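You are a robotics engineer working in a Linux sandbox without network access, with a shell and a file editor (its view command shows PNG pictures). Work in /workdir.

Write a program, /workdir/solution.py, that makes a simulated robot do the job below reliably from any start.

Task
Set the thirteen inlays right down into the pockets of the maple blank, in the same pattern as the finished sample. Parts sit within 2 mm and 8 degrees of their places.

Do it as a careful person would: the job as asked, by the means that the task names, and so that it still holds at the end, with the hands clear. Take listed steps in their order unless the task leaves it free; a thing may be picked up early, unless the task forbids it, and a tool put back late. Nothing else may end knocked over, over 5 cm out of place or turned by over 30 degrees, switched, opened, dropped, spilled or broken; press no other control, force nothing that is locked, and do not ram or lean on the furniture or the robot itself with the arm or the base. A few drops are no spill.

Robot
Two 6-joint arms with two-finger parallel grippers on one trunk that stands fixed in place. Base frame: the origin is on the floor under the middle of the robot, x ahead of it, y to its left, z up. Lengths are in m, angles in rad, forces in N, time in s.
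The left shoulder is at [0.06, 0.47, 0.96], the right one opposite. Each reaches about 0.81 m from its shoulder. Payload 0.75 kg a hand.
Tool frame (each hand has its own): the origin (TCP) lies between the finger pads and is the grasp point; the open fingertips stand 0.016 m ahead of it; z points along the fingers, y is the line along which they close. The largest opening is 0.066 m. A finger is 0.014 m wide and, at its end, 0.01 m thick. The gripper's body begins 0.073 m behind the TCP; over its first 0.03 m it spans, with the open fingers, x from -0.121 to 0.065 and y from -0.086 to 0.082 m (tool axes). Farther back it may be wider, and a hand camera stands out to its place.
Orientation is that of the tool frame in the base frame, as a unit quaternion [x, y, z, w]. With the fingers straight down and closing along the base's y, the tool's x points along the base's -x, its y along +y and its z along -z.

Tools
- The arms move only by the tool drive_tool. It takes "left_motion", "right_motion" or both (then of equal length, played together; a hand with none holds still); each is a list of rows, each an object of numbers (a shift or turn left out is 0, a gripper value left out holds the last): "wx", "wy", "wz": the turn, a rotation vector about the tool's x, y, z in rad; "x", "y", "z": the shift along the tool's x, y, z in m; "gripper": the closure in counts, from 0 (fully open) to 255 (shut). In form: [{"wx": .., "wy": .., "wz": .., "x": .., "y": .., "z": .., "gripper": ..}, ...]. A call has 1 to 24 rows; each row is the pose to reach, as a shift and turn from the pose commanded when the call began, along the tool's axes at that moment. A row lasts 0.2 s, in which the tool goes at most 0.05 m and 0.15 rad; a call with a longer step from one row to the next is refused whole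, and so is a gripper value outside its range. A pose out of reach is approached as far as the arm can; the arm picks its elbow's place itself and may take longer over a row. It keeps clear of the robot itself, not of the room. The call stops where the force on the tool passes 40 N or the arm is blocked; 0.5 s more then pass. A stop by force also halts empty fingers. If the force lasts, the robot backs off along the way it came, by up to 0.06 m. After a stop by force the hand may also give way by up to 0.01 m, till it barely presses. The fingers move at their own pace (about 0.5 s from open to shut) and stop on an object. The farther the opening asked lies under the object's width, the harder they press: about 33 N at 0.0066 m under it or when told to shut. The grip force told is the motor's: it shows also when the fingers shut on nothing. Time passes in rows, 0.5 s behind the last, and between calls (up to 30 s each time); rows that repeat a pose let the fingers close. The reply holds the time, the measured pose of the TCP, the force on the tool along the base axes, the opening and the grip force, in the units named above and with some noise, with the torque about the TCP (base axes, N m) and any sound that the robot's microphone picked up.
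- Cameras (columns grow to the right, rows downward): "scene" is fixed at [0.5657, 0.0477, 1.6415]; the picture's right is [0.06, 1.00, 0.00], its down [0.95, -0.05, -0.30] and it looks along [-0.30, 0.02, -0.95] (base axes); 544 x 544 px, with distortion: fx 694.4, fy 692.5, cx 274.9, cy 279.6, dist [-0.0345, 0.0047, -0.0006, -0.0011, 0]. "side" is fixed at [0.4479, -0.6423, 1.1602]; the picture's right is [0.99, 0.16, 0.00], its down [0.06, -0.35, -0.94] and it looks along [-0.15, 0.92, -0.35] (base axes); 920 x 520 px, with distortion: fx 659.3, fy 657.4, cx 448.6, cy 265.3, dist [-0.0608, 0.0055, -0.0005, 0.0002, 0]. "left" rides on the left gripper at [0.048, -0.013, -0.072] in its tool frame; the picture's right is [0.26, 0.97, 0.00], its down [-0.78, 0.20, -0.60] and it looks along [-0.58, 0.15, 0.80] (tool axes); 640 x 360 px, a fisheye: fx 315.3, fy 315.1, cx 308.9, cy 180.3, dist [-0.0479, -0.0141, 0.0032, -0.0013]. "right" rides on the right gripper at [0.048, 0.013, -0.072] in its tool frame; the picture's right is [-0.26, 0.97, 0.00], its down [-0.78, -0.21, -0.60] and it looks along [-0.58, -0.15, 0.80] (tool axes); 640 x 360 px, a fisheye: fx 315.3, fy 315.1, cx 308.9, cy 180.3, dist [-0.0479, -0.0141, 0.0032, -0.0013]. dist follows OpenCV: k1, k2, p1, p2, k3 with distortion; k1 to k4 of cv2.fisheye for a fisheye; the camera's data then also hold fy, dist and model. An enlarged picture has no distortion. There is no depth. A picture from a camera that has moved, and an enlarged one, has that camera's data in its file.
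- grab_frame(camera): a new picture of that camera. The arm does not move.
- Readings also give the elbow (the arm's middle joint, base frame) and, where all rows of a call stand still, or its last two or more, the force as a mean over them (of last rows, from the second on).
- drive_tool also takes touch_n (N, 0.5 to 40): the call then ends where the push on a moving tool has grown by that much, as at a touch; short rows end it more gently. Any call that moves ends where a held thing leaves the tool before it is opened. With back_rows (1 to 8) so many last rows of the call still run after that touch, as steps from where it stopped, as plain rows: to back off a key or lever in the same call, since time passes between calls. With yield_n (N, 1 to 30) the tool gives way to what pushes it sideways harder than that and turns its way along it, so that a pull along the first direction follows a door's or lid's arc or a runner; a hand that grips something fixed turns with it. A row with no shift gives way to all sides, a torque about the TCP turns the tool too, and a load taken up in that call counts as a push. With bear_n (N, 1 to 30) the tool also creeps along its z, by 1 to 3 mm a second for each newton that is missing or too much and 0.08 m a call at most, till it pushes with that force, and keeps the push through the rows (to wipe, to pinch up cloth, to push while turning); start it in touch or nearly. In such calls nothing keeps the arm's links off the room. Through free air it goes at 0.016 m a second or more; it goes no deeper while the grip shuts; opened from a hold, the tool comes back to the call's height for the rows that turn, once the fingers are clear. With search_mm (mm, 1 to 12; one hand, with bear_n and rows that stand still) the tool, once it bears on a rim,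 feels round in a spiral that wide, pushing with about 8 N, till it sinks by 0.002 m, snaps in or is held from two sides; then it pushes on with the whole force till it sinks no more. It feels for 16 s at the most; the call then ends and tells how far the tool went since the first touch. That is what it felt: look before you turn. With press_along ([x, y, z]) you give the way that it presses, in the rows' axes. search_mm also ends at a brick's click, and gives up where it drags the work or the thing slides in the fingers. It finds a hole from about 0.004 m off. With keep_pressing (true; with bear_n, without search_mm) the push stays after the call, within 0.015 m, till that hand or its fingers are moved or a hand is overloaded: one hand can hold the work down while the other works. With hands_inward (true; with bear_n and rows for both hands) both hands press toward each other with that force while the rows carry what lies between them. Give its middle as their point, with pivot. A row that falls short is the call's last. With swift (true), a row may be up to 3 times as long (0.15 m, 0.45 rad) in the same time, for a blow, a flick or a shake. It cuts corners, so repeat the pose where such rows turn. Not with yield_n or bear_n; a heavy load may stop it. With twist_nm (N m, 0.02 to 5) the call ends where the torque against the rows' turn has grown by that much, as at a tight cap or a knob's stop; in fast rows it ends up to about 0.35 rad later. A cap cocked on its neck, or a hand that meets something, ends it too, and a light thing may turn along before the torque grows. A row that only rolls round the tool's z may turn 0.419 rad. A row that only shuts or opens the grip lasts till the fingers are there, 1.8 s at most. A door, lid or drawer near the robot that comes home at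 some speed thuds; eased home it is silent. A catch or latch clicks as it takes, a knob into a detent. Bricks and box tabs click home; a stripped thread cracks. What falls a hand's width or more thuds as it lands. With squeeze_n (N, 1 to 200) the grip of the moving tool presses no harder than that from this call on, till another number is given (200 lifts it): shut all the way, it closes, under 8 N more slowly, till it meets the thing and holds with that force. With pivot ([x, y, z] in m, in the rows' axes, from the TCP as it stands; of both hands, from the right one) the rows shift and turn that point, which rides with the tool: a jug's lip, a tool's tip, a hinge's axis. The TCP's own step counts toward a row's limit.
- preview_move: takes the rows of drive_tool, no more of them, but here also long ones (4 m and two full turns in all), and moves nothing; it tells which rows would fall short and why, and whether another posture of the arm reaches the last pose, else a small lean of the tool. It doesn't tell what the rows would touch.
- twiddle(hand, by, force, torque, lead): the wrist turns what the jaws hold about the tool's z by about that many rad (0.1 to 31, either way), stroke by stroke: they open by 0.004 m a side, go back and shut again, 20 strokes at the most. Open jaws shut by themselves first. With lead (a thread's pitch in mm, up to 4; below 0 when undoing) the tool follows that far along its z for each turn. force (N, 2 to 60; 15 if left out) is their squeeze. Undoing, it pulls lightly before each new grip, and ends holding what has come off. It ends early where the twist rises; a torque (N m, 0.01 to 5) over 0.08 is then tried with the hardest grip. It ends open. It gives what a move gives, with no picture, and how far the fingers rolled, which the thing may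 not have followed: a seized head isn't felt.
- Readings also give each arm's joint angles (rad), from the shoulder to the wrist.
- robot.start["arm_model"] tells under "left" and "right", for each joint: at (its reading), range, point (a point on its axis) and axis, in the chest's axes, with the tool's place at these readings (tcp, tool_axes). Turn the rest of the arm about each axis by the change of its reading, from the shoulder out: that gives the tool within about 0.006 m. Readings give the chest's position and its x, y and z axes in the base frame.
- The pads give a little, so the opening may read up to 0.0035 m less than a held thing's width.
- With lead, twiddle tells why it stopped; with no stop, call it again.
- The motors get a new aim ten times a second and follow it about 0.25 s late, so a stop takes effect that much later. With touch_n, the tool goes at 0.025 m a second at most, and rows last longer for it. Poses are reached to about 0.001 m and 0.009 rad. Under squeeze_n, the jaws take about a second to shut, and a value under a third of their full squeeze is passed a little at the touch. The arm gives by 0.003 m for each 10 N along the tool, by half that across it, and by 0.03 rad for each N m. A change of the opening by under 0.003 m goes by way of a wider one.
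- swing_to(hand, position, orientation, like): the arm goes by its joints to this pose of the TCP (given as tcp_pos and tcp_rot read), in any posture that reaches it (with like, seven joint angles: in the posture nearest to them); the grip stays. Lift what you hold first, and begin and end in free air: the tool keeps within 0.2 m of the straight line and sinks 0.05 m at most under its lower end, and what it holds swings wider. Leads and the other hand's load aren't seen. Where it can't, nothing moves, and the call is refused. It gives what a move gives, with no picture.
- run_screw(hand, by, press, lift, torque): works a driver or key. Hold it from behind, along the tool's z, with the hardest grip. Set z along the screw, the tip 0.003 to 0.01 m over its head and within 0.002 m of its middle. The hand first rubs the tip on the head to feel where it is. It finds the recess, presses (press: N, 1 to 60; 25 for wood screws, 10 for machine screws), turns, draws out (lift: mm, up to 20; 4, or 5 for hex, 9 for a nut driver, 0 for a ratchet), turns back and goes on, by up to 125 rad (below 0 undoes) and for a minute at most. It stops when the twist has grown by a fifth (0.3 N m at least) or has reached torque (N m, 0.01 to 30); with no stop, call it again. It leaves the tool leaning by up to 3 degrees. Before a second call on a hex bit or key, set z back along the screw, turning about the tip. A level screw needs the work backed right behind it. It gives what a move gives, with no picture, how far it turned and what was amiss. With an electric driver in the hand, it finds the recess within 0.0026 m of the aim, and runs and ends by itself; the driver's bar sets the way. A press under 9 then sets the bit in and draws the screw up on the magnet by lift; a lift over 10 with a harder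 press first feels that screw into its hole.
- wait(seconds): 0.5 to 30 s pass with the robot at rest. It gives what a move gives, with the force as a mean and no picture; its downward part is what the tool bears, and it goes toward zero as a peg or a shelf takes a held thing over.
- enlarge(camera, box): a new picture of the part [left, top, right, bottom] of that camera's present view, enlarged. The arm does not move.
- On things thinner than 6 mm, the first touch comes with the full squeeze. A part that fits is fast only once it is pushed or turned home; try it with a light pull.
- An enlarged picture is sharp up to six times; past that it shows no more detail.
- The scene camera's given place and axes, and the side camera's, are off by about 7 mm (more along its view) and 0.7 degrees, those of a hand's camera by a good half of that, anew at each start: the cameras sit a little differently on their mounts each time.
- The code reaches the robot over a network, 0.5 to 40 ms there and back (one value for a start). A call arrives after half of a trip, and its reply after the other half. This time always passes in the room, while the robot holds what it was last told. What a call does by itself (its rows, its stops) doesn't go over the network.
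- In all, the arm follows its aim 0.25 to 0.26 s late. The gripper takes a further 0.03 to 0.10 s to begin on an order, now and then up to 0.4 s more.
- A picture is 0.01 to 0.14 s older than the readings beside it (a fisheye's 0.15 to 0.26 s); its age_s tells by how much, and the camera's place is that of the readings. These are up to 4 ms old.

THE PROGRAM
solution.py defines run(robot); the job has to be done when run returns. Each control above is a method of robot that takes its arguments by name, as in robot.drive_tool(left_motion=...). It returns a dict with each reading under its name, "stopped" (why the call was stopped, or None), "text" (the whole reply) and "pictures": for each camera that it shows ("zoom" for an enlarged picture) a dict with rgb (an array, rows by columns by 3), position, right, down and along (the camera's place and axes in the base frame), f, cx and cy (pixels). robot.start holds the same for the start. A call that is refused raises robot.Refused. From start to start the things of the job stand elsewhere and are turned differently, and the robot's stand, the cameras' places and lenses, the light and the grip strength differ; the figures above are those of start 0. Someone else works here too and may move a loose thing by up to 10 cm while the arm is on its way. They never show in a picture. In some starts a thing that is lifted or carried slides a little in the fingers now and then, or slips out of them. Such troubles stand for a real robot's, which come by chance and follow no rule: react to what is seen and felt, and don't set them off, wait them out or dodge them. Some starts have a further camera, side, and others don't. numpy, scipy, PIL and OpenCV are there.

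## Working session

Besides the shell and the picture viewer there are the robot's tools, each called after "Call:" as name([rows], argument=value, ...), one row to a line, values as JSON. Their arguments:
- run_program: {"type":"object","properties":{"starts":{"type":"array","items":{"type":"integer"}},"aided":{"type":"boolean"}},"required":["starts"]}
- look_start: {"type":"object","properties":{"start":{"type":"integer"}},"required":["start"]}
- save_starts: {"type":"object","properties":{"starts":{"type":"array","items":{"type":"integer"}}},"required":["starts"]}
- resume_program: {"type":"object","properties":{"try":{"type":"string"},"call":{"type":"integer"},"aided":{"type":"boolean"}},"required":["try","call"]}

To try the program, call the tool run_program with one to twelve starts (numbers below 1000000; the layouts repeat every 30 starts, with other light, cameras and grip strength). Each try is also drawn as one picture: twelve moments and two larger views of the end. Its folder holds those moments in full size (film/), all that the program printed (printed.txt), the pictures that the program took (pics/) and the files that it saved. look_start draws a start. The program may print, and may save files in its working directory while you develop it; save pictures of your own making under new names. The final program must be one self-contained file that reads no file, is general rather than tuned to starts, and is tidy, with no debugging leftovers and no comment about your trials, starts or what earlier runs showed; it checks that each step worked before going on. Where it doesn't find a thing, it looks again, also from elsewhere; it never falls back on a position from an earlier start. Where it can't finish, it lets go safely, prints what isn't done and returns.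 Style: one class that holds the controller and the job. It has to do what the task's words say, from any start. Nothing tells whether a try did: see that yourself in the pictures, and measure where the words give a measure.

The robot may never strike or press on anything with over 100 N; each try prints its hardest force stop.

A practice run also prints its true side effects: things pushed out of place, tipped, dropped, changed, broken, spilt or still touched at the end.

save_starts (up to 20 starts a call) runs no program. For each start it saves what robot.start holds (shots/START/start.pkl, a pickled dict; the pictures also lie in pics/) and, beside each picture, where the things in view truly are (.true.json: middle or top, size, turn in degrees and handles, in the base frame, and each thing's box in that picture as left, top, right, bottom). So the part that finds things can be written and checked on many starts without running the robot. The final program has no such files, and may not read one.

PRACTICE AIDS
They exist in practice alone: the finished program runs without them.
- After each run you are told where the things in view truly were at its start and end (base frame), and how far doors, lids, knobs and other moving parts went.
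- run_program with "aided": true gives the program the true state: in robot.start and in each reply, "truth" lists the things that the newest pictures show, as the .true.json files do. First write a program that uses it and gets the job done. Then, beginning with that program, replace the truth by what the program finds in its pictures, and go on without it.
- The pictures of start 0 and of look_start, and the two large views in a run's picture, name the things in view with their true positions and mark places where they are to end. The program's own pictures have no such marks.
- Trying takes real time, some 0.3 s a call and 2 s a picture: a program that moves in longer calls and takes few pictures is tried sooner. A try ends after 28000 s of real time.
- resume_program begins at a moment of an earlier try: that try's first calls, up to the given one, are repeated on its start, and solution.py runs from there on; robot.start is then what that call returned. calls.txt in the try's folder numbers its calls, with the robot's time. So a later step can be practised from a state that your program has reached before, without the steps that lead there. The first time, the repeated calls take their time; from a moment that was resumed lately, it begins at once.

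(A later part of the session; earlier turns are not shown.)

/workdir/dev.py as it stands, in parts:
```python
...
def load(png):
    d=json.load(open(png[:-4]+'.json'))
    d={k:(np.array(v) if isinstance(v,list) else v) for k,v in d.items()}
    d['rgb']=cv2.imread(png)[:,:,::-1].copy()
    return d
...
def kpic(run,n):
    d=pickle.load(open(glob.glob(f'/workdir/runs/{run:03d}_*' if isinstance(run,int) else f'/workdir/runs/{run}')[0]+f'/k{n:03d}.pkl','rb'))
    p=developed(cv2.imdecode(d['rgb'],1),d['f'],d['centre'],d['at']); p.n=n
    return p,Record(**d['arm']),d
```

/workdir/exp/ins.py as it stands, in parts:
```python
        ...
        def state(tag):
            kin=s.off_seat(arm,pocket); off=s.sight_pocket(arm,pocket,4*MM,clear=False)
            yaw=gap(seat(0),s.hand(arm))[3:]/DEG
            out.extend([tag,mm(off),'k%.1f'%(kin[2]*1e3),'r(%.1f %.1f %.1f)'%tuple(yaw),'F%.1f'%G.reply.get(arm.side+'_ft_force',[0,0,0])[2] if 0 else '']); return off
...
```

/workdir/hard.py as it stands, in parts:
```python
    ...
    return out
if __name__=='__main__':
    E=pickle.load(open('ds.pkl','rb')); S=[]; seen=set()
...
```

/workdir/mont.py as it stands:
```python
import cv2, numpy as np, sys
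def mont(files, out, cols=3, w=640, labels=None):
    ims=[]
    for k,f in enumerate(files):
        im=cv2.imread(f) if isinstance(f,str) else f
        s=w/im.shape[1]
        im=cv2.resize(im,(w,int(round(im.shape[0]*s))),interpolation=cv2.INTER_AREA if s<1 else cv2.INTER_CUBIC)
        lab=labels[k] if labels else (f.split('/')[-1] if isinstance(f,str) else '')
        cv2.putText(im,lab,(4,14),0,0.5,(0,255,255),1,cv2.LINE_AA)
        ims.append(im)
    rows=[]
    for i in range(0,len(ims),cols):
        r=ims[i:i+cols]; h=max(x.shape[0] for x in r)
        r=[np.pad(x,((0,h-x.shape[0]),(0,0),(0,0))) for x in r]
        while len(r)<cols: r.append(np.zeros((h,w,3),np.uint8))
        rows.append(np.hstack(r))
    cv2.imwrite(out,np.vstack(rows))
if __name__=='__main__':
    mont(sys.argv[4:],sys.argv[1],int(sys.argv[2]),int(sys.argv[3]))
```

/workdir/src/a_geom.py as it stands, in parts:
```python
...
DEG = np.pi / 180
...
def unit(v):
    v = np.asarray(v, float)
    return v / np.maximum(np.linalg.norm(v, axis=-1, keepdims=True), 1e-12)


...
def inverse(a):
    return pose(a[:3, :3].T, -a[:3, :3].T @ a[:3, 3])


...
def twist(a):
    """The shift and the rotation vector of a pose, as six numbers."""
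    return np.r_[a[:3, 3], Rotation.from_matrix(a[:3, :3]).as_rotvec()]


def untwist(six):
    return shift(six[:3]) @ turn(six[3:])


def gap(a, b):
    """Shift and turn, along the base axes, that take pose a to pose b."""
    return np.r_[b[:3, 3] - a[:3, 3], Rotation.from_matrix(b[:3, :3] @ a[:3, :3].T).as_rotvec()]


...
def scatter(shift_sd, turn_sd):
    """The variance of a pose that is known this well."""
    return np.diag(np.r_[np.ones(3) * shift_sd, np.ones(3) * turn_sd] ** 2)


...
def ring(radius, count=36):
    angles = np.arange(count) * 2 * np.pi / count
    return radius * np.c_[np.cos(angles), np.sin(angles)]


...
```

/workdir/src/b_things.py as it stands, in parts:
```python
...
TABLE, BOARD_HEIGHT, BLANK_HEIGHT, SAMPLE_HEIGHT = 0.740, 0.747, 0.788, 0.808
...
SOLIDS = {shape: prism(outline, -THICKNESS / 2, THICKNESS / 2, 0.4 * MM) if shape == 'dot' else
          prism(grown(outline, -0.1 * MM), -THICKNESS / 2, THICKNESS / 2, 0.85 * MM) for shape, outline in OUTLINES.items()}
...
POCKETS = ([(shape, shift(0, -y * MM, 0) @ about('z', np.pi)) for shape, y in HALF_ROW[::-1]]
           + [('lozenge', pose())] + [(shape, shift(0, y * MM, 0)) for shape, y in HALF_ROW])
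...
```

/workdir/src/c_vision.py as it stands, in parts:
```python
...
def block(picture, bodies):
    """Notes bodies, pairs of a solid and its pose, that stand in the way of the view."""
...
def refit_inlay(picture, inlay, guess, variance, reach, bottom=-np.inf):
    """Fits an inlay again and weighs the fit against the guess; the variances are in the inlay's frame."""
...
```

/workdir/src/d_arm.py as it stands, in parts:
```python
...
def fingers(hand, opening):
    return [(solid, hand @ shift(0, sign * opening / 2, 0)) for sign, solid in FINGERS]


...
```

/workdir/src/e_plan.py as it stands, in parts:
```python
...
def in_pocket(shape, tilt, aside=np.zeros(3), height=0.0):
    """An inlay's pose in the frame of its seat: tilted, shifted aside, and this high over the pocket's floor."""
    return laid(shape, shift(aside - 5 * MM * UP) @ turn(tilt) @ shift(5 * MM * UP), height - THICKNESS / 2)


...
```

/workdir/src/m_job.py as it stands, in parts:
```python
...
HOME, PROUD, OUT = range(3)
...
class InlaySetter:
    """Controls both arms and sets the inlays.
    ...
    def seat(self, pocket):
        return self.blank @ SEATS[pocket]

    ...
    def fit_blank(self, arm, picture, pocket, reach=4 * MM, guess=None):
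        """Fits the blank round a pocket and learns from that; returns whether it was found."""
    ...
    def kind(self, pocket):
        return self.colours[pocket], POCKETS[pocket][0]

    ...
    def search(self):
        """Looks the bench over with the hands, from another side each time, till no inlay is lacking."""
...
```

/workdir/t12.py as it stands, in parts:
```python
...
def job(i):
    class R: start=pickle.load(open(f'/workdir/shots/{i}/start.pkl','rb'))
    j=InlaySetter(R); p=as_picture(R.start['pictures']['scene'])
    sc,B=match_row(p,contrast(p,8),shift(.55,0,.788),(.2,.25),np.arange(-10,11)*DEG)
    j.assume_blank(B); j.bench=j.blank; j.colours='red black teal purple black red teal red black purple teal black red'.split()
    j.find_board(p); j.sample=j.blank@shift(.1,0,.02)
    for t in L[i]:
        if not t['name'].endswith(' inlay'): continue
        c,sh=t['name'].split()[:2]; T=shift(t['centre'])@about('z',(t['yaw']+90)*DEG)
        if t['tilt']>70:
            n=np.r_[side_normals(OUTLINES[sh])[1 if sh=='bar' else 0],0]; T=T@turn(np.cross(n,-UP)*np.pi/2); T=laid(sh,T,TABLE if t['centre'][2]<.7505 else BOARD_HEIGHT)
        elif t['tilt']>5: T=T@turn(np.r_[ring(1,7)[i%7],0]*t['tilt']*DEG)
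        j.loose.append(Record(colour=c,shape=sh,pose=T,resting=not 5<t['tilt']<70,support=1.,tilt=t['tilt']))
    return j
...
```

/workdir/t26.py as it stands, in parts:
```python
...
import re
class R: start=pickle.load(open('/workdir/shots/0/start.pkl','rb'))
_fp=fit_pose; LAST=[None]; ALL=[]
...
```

```bash
cd /workdir && for d in runs/021_*; do echo "== $d"; grep -E "^ *[0-9]+ +[0-9]+ +(HOME|PROUD|OUT|PRESSED)" $d/log.txt | awk '{ $1="";$2=""; print }' | sed -e 's/  */ /g' | awk '{s=$5; sub("s","",s); if ($1!="HOME" || s+0<0.85) print}' ; done
```

```text
== runs/021_start153
 HOME 2 pic 34 s0.83 c1.00 n39 [-0.0 0.2 0.6 |-0.5 -0.4 0.6]
 PROUD 1 pic 42 s0.92 c1.00 n33 [-0.1 0.1 1.8 |-7.8 5.0 0.0]
 PRESSED 1 right sl36
 HOME 8 pic 51 s0.67 c1.00 n45 [0.1 0.0 0.1 |-0.1 0.7 -0.1]
 HOME 11 pic 75 s0.78 c1.00 n24 [0.1 -0.1 0.2 |0.8 0.6 0.0]
 PROUD 5 pic 98 s0.96 c1.00 n32 [0.1 -0.0 0.8 |-7.2 4.8 0.0]
 PRESSED 5 left sl42
 HOME 3 pic 121 s0.79 c1.00 n60 [-0.1 -0.1 0.2 |-0.2 -0.9 0.0]
== runs/021_start154
 HOME 4 pic 44 s0.75 c1.00 n45 [0.1 0.1 0.1 |-0.2 1.5 -0.7]
== runs/021_start156
 HOME 4 pic 40 s0.76 c1.00 n45 [0.1 0.0 -0.2 |-0.0 1.2 -0.6]
 PROUD 1 pic 102 s0.92 c1.00 n32 [-0.2 0.1 1.3 |-6.5 -0.3 0.0]
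 PRESSED 1 right sl14
 HOME 5 pic 111 s0.76 c1.00 n25 [0.1 -0.2 0.5 |1.5 0.5 0.0]
== runs/021_start157
 HOME 4 pic 33 s0.68 c1.00 n45 [-0.0 0.1 0.1 |-0.0 0.1 0.3]
 HOME 5 pic 49 s0.78 c0.83 n23 [0.0 -0.2 0.0 |2.1 0.1 -0.0]
 HOME 7 pic 71 s0.80 c1.00 n24 [-0.0 0.1 0.7 |-0.3 -1.6 -0.0]
 HOME 9 pic 93 s0.70 c1.00 n42 [-0.0 -0.0 -0.2 |0.0 0.1 -0.1]
 HOME 0 pic 125 s0.75 c0.99 n54 [-0.0 -0.0 -1.1 |0.6 -0.1 -0.1]
== runs/021_start158
 HOME 0 pic 25 s0.70 c1.00 n54 [-0.1 -0.2 -0.2 |1.2 -0.7 0.1]
 PROUD 2 pic 32 s0.88 c1.00 n39 [0.3 0.6 2.6 |-5.1 3.2 0.5]
 PRESSED 2 right sl21
 PROUD 2 pic 34 s0.51 c1.00 n80 [-0.8 1.0 0.7 |-7.3 -3.1 -0.4]
 OUT 2 pic 35 s0.43 c1.00 n54 [-0.4 -1.2 1.4 |10.3 2.1 0.1]
 PROUD 2 pic 36 s0.54 c1.00 n52 [-0.3 -0.1 -0.9 |0.3 -5.2 -2.7]
 PRESSED 2 right sl21
 PROUD 2 pic 38 s0.51 c1.00 n81 [-1.0 1.2 0.4 |-9.8 -4.4 -0.7]
 OUT 2 pic 39 s0.23 c1.00 n40 [0.0 0.8 -2.2 |-8.6 -0.5 2.4]
 HOME 4 pic 47 s0.76 c1.00 n45 [0.1 -0.1 0.5 |-0.5 1.8 -0.5]
 HOME 5 pic 54 s0.80 c1.00 n25 [0.2 -0.1 0.8 |-0.0 2.0 -0.0]
 HOME 2 pic 82 s0.76 c1.00 n45 [0.1 0.0 0.2 |-0.1 0.8 -0.2]
 HOME 1 pic 90 s0.76 c1.00 n24 [0.2 0.0 0.0 |-0.1 1.0 0.0]
 HOME 8 pic 116 s0.69 c1.00 n40 [0.0 0.3 0.8 |-1.3 -1.4 1.2]
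 HOME 7 pic 124 s0.78 c0.98 n24 [-0.2 -0.0 0.8 |-0.7 -1.3 0.0]
 HOME 9 pic 135 s0.69 c1.00 n42 [0.0 -0.0 0.0 |0.2 -0.2 -0.2]
 HOME 11 pic 155 s0.74 c1.00 n23 [0.1 0.1 0.5 |-1.0 0.6 -0.0]
 PROUD 8 pic 159 s0.70 c1.00 n45 [-0.1 0.0 1.7 |-1.7 -8.9 1.3]
 PRESSED 8 right sl42
 PROUD 8 pic 161 s0.86 c1.00 n57 [0.4 -0.6 4.3 |-0.1 -13.8 1.1]
 PROUD 8 pic 162 s0.65 c1.00 n43 [-0.0 -0.0 1.9 |-1.8 -6.7 1.0]
 PRESSED 8 right sl43
 PROUD 8 pic 164 s0.86 c1.00 n55 [0.5 -0.7 4.4 |-0.1 -14.0 1.6]
 PROUD 8 pic 165 s0.94 c1.00 n49 [1.3 -0.9 4.2 |0.1 -14.7 1.3]
 PRESSED 8 right sl42
 PROUD 8 pic 167 s0.93 c1.00 n55 [0.6 -0.9 4.3 |0.2 -14.3 1.0]
 OUT 8 pic 168 s0.42 c1.00 n47 [-0.2 -0.2 1.4 |0.8 -13.3 -1.6]
== runs/021_start160
 OUT 0 pic 26 s0.37 c1.00 n88 [-0.1 -0.8 6.6 |6.7 -0.7 0.7]
 PROUD 0 pic 27 s0.81 c1.00 n59 [-0.2 -0.1 -1.2 |-1.1 -7.4 0.2]
 PRESSED 0 right sl30
 PROUD 0 pic 29 s0.74 c1.00 n52 [-0.0 0.9 -0.5 |0.6 -9.1 0.3]
 PROUD 0 pic 30 s0.58 c0.99 n64 [-0.2 -0.8 -3.9 |4.7 -3.7 2.6]
 PRESSED 0 right sl30
 PROUD 0 pic 32 s0.78 c1.00 n60 [-0.4 0.3 -0.1 |3.8 -16.2 -0.9]
 PROUD 0 pic 33 s0.89 c1.00 n63 [-0.8 -0.5 -2.0 |1.5 -14.4 -2.1]
 HOME 2 pic 44 s0.70 c1.00 n45 [-0.0 0.1 -0.7 |-0.7 0.1 -0.1]
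 OUT 4 pic 53 s0.69 c0.00 n40 [-0.4 0.1 -0.5 |-1.6 -1.9 -0.1]
 OUT 4 pic 54 s0.19 c0.01 n40 [-0.2 0.5 0.3 |-7.0 8.6 -0.1]
 PROUD 4 pic 55 s0.60 c1.00 n36 [-0.1 -0.0 -3.0 |0.3 5.1 -1.0]
 PRESSED 4 right sl43
 OUT 4 pic 57 s0.23 c0.20 n40 [0.2 -0.2 1.3 |-1.5 3.1 0.5]
 OUT 4 pic 58 s0.23 c0.88 n39 [0.2 1.0 -1.6 |-8.0 1.9 -0.4]
 HOME 8 pic 66 s0.75 c1.00 n45 [0.0 -0.1 -0.1 |0.1 0.1 0.3]
 HOME 1 pic 122 s0.69 c1.00 n24 [0.0 0.1 -0.6 |-0.9 0.4 0.0]
 HOME 3 pic 129 s0.75 c1.00 n60 [-0.1 -0.1 -0.9 |1.1 -1.2 0.1]
 HOME 7 pic 156 s0.77 c1.00 n24 [0.1 0.2 0.5 |-2.4 0.4 0.0]
 HOME 4 pic 178 s0.75 c1.00 n39 [-0.0 -0.1 -0.4 |0.3 -0.5 0.1]
 HOME 5 pic 186 s0.79 c1.00 n25 [0.1 0.2 0.6 |-1.0 1.8 0.0]
== runs/021_start164
 HOME 8 pic 20 s0.71 c1.00 n38 [-0.0 0.0 -0.1 |-0.2 -0.5 -0.6]
 HOME 4 pic 54 s0.77 c1.00 n40 [0.0 -0.2 -0.7 |0.7 0.2 -0.0]
 HOME 7 pic 76 s0.81 c1.00 n25 [-0.1 0.2 1.1 |-0.4 -0.9 0.0]
 HOME 2 pic 108 s0.83 c1.00 n39 [-0.1 0.0 1.2 |0.2 -0.4 0.7]
 HOME 0 pic 129 s0.68 c1.00 n55 [0.0 -0.1 -0.3 |1.4 0.0 0.2]
== runs/021_start165
 HOME 0 pic 22 s0.78 c1.00 n54 [0.0 -0.0 -0.9 |0.2 1.2 0.6]
 HOME 4 pic 29 s0.74 c1.00 n45 [0.0 0.1 0.2 |0.3 0.7 -0.8]
== runs/021_start170
 HOME 8 pic 77 s0.76 c1.00 n38 [0.1 -0.1 -0.5 |-0.3 0.1 -0.1]
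 HOME 7 pic 89 s0.79 c1.00 n25 [0.1 -0.2 0.3 |0.6 1.2 -0.0]
== runs/021_start172
 HOME 2 pic 22 s0.84 c1.00 n39 [-0.2 0.2 0.5 |0.0 -0.5 0.6]
 HOME 11 pic 57 s0.78 c1.00 n24 [0.1 -0.0 0.2 |-0.7 0.8 -0.0]
 HOME 3 pic 86 s0.75 c1.00 n41 [-0.1 -0.0 -0.6 |1.0 -0.7 0.9]
 HOME 8 pic 121 s0.74 c1.00 n45 [0.0 0.1 0.1 |-0.5 -0.1 -0.5]
 HOME 7 pic 134 s0.79 c1.00 n25 [-0.1 0.2 0.9 |-1.0 -0.2 -0.0]
== runs/021_start174
 HOME 4 pic 31 s0.71 c1.00 n45 [0.0 0.0 -0.3 |0.4 0.2 -0.2]
 HOME 5 pic 47 s0.76 c1.00 n23 [0.0 -0.0 -0.8 |0.3 0.4 -0.0]
 HOME 7 pic 96 s0.82 c1.00 n25 [0.0 0.0 1.1 |-0.4 -2.0 0.0]
 HOME 11 pic 117 s0.67 c0.77 n24 [0.3 0.7 -0.1 |-3.4 0.8 0.1]
 HOME 1 pic 144 s0.70 c1.00 n24 [0.0 0.2 0.5 |-0.5 0.4 0.0]
 PROUD 11 pic 149 s0.76 c1.00 n30 [-0.1 1.2 -2.2 |-5.4 -4.8 -0.2]
 PRESSED 11 left sl36
 PROUD 11 pic 151 s0.76 c1.00 n30 [-0.5 -0.3 -2.2 |-1.2 -6.5 0.1]
 PROUD 11 pic 152 s0.70 c1.00 n31 [-0.1 1.3 -1.8 |-6.1 -4.0 -0.0]
 PRESSED 11 left sl36
 PROUD 11 pic 154 s0.76 c1.00 n29 [-0.2 0.3 -2.6 |-3.4 -4.5 -0.1]
 PROUD 11 pic 155 s0.69 c1.00 n31 [-0.2 1.5 -1.9 |-7.5 -4.0 0.0]
 PRESSED 11 left sl36
 PROUD 11 pic 157 s0.77 c1.00 n29 [-0.1 0.4 -2.2 |-3.8 -4.2 -0.1]
 HOME 11 pic 158 s0.69 c1.00 n30 [-0.6 -0.4 -1.6 |-1.0 -4.0 0.2]
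== runs/021_start177
 HOME 11 pic 91 s0.81 c1.00 n24 [0.2 -0.1 0.6 |0.5 1.3 -0.0]
```

```bash
cd /workdir && cat v.py; grep -h "sample" runs/021_*/log.txt | awk '{print $5}' | sort | uniq -c; python3 v.py 21 174 c0.55 raw 117 149 151 158 && cp /tmp/m.png /tmp/m1.png; python3 v.py 21 158 c0.55 raw 116 159 162 165
```

```text
# v.py RUN START pics...  -> /tmp/m.png
import sys,cv2,numpy as np
from mont import mont
run,st=sys.argv[1:3]; a=sys.argv[3:]; crop=1.0; raw=False
if a[0].startswith('c'): crop=float(a[0][1:]); a=a[1:]
if a[0]=='raw': raw=True; a=a[1:]
ims=[]
for n in a:
    d=f'/workdir/runs/{int(run):03d}_start{st}'
    if raw:
        import pickle; im=cv2.imdecode(pickle.load(open(f'{d}/k{int(n):03d}.pkl','rb'))['rgb'],1)[:,:,::-1]; im=(255*(im/255.)**.7).astype(np.uint8)
    else: im=cv2.imread(f'{d}/v{int(n):03d}.jpg')
    h,w=im.shape[:2]; m=int((1-crop)/2*h); k=int((1-crop)/2*w); ims.append(im[m:h-m,k:w-k].copy())
n=len(ims); cols=min(n,4) if n!=6 else 3
mont(ims,'/tmp/m.png',cols,{1:900,2:600,3:480}.get(cols,380),a)
      2 ?????????????
      1 ?????????ptbr
      1 ????????bptbr
      1 ?????rtrbptbr
      1 ???pbrtrbptbr
      1 rbtp?????????
      1 rbtpb????????
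      2 rbtpbr???????
      1 rbtpbr?????b?
      1 rbtpbrtrb????
      1 rbtpbrtrbp???
      1 rbtpbrtrbptb?
     12 rbtpbrtrbptbr
```

View /tmp/m1.png

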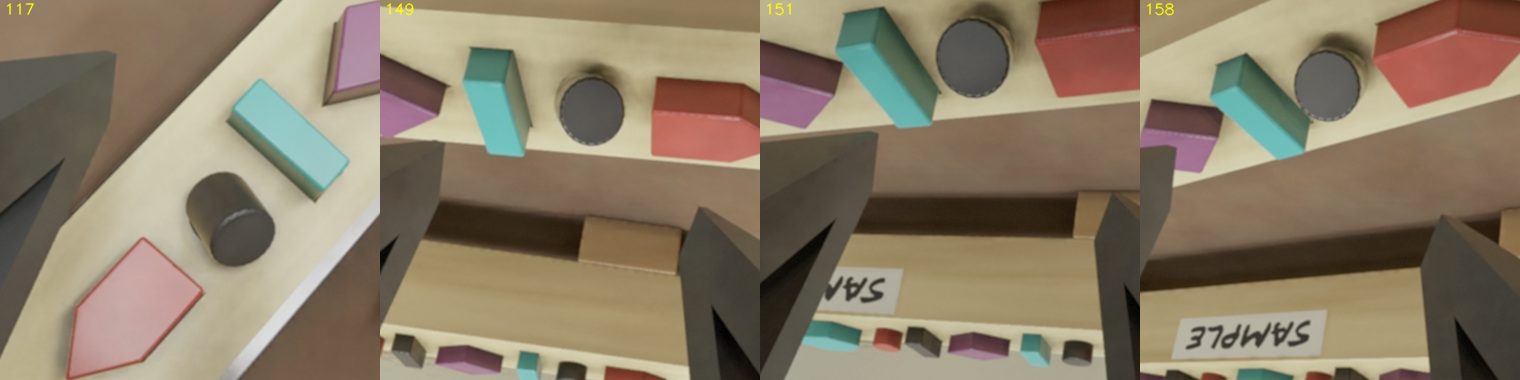

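View /tmp/m.png

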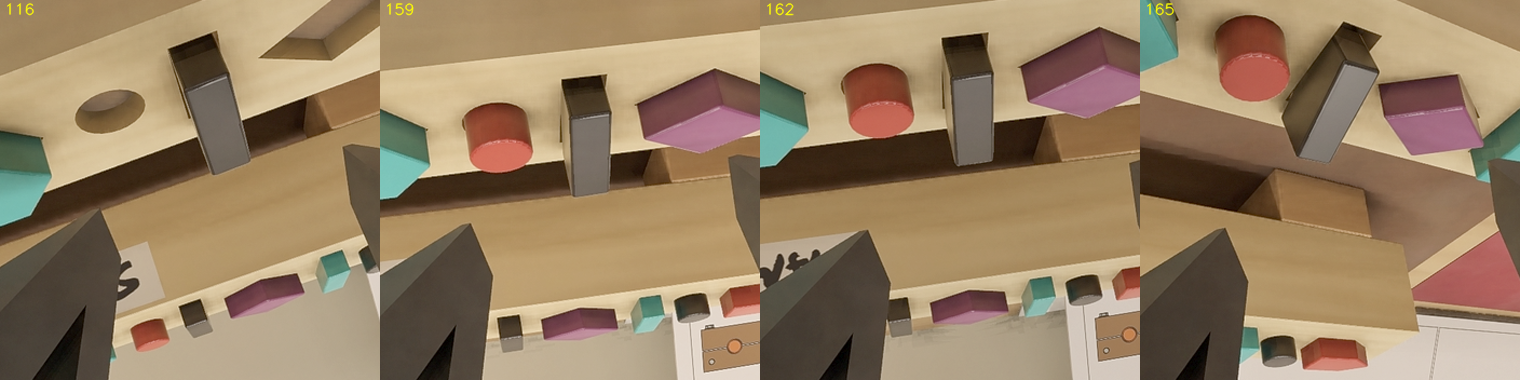

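```bash
cd /workdir && cat > t22.py <<'EOF'
from dev import *
import re
from multiprocessing import Pool
class R: start=pickle.load(open('/workdir/shots/0/start.pkl','rb'))
COL='red black teal purple black red teal red black purple teal black red'.split()
def casts(run):
    out={}
    for l in open(f'/workdir/runs/{run}/log.txt'):
        m=re.search(r'calibrated (\w+) cast \[(.*?)\]',l)
        if m: out[m[1]]=np.array(m[2].split(),float)
    return out
def replay(run,n,pocket):
    p,a,d=kpic(run,n); j=InlaySetter(R); j.colours=COL; p.cast=casts(run).get(a.side,np.zeros(2))
    j.state[24:]=twist(d['blank'])[[0,1,5]]; j.done=set(d['done']); arm=j.arms[a.side]
    arm.mount=a.mount; H=[p.at@inverse(arm.mount)]; j.hand=lambda arm:H[0]
    def learn(arm,spot,surprise,info): H[0]=spot@inverse(untwist(surprise))@inverse(spot)@H[0]
    j.learn=learn; block(p,fingers(H[0],a.opening)); seat=j.seat(pocket); block(p,[(SOLIDS[POCKETS[pocket][0]],seat)])
    ok=any(j.fit_blank(arm,p,pocket,r) for r in (4e-3,12e-3))
    p.bodies=[(s,at) for s,at in p.bodies if np.linalg.norm(at[:3,3]-seat[:3,3])>5e-3]+[(SOLIDS[POCKETS[k][0]],j.seat(k)) for k in j.done-{pocket}]
    return j,p
def one(a):
    run,n,k,old=a
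    j,p=replay(run,n,k); seat=j.seat(k); c,s=j.kind(k); I=Record(colour=c,shape=s); B=BLANK_HEIGHT+1e-3
    V=scatter([.5e-3,.5e-3,3e-3],[5*DEG,5*DEG,2*DEG]); t=time.process_time()
    F=refit_inlay(p,I,seat,V,3e-3,B)
    V2=scatter([1.5e-3,1.5e-3,1.5e-3],[6*DEG,6*DEG,3*DEG])
    G=[refit_inlay(p,I,seat@in_pocket(s,np.r_[w,0]*a*DEG),V2,3e-3,B) for a,cnt in ((14,6),(30,8)) for w in ring(1,cnt)]
    G=[g for g in G if np.linalg.norm(gap(seat,g.pose)[3:])>7*DEG] or [F]
    g=max(G,key=lambda g:g.merit)
    ray=unit(p.at[:3,3]-seat[:3,3])
    return dict(run=run,n=n,k=k,old=old,shape=s,colour=c,view=np.degrees(np.arccos(ray[2])),az=np.degrees(np.arctan2(-ray[1],-ray[0])),Fs=F.support,Fc=F.coloured,Fn=F.count,Fm=F.merit,Foff=gap(seat,F.pose),Gs=g.support,Gm=g.merit,Gn=g.count,Goff=gap(seat,g.pose),t=time.process_time()-t)
if __name__=='__main__':
    jobs=[]
    for run in sorted(glob.glob('runs/02[01]_*')):
        for l in open(run+'/log.txt'):
            m=re.search(r'(HOME|PROUD|OUT) (\d+) pic (\d+)',l)
            if m: jobs.append((run[5:],int(m[3]),int(m[2]),m[1]))
    print(len(jobs))
    with Pool(2) as P: res=P.map(one,jobs,4)
    pickle.dump(res,open('judge.pkl','wb'))
EOF
time python3 t22.py
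```

```text
524
real	3m58.193s
user	7m25.076s
sys	0m22.722s
```

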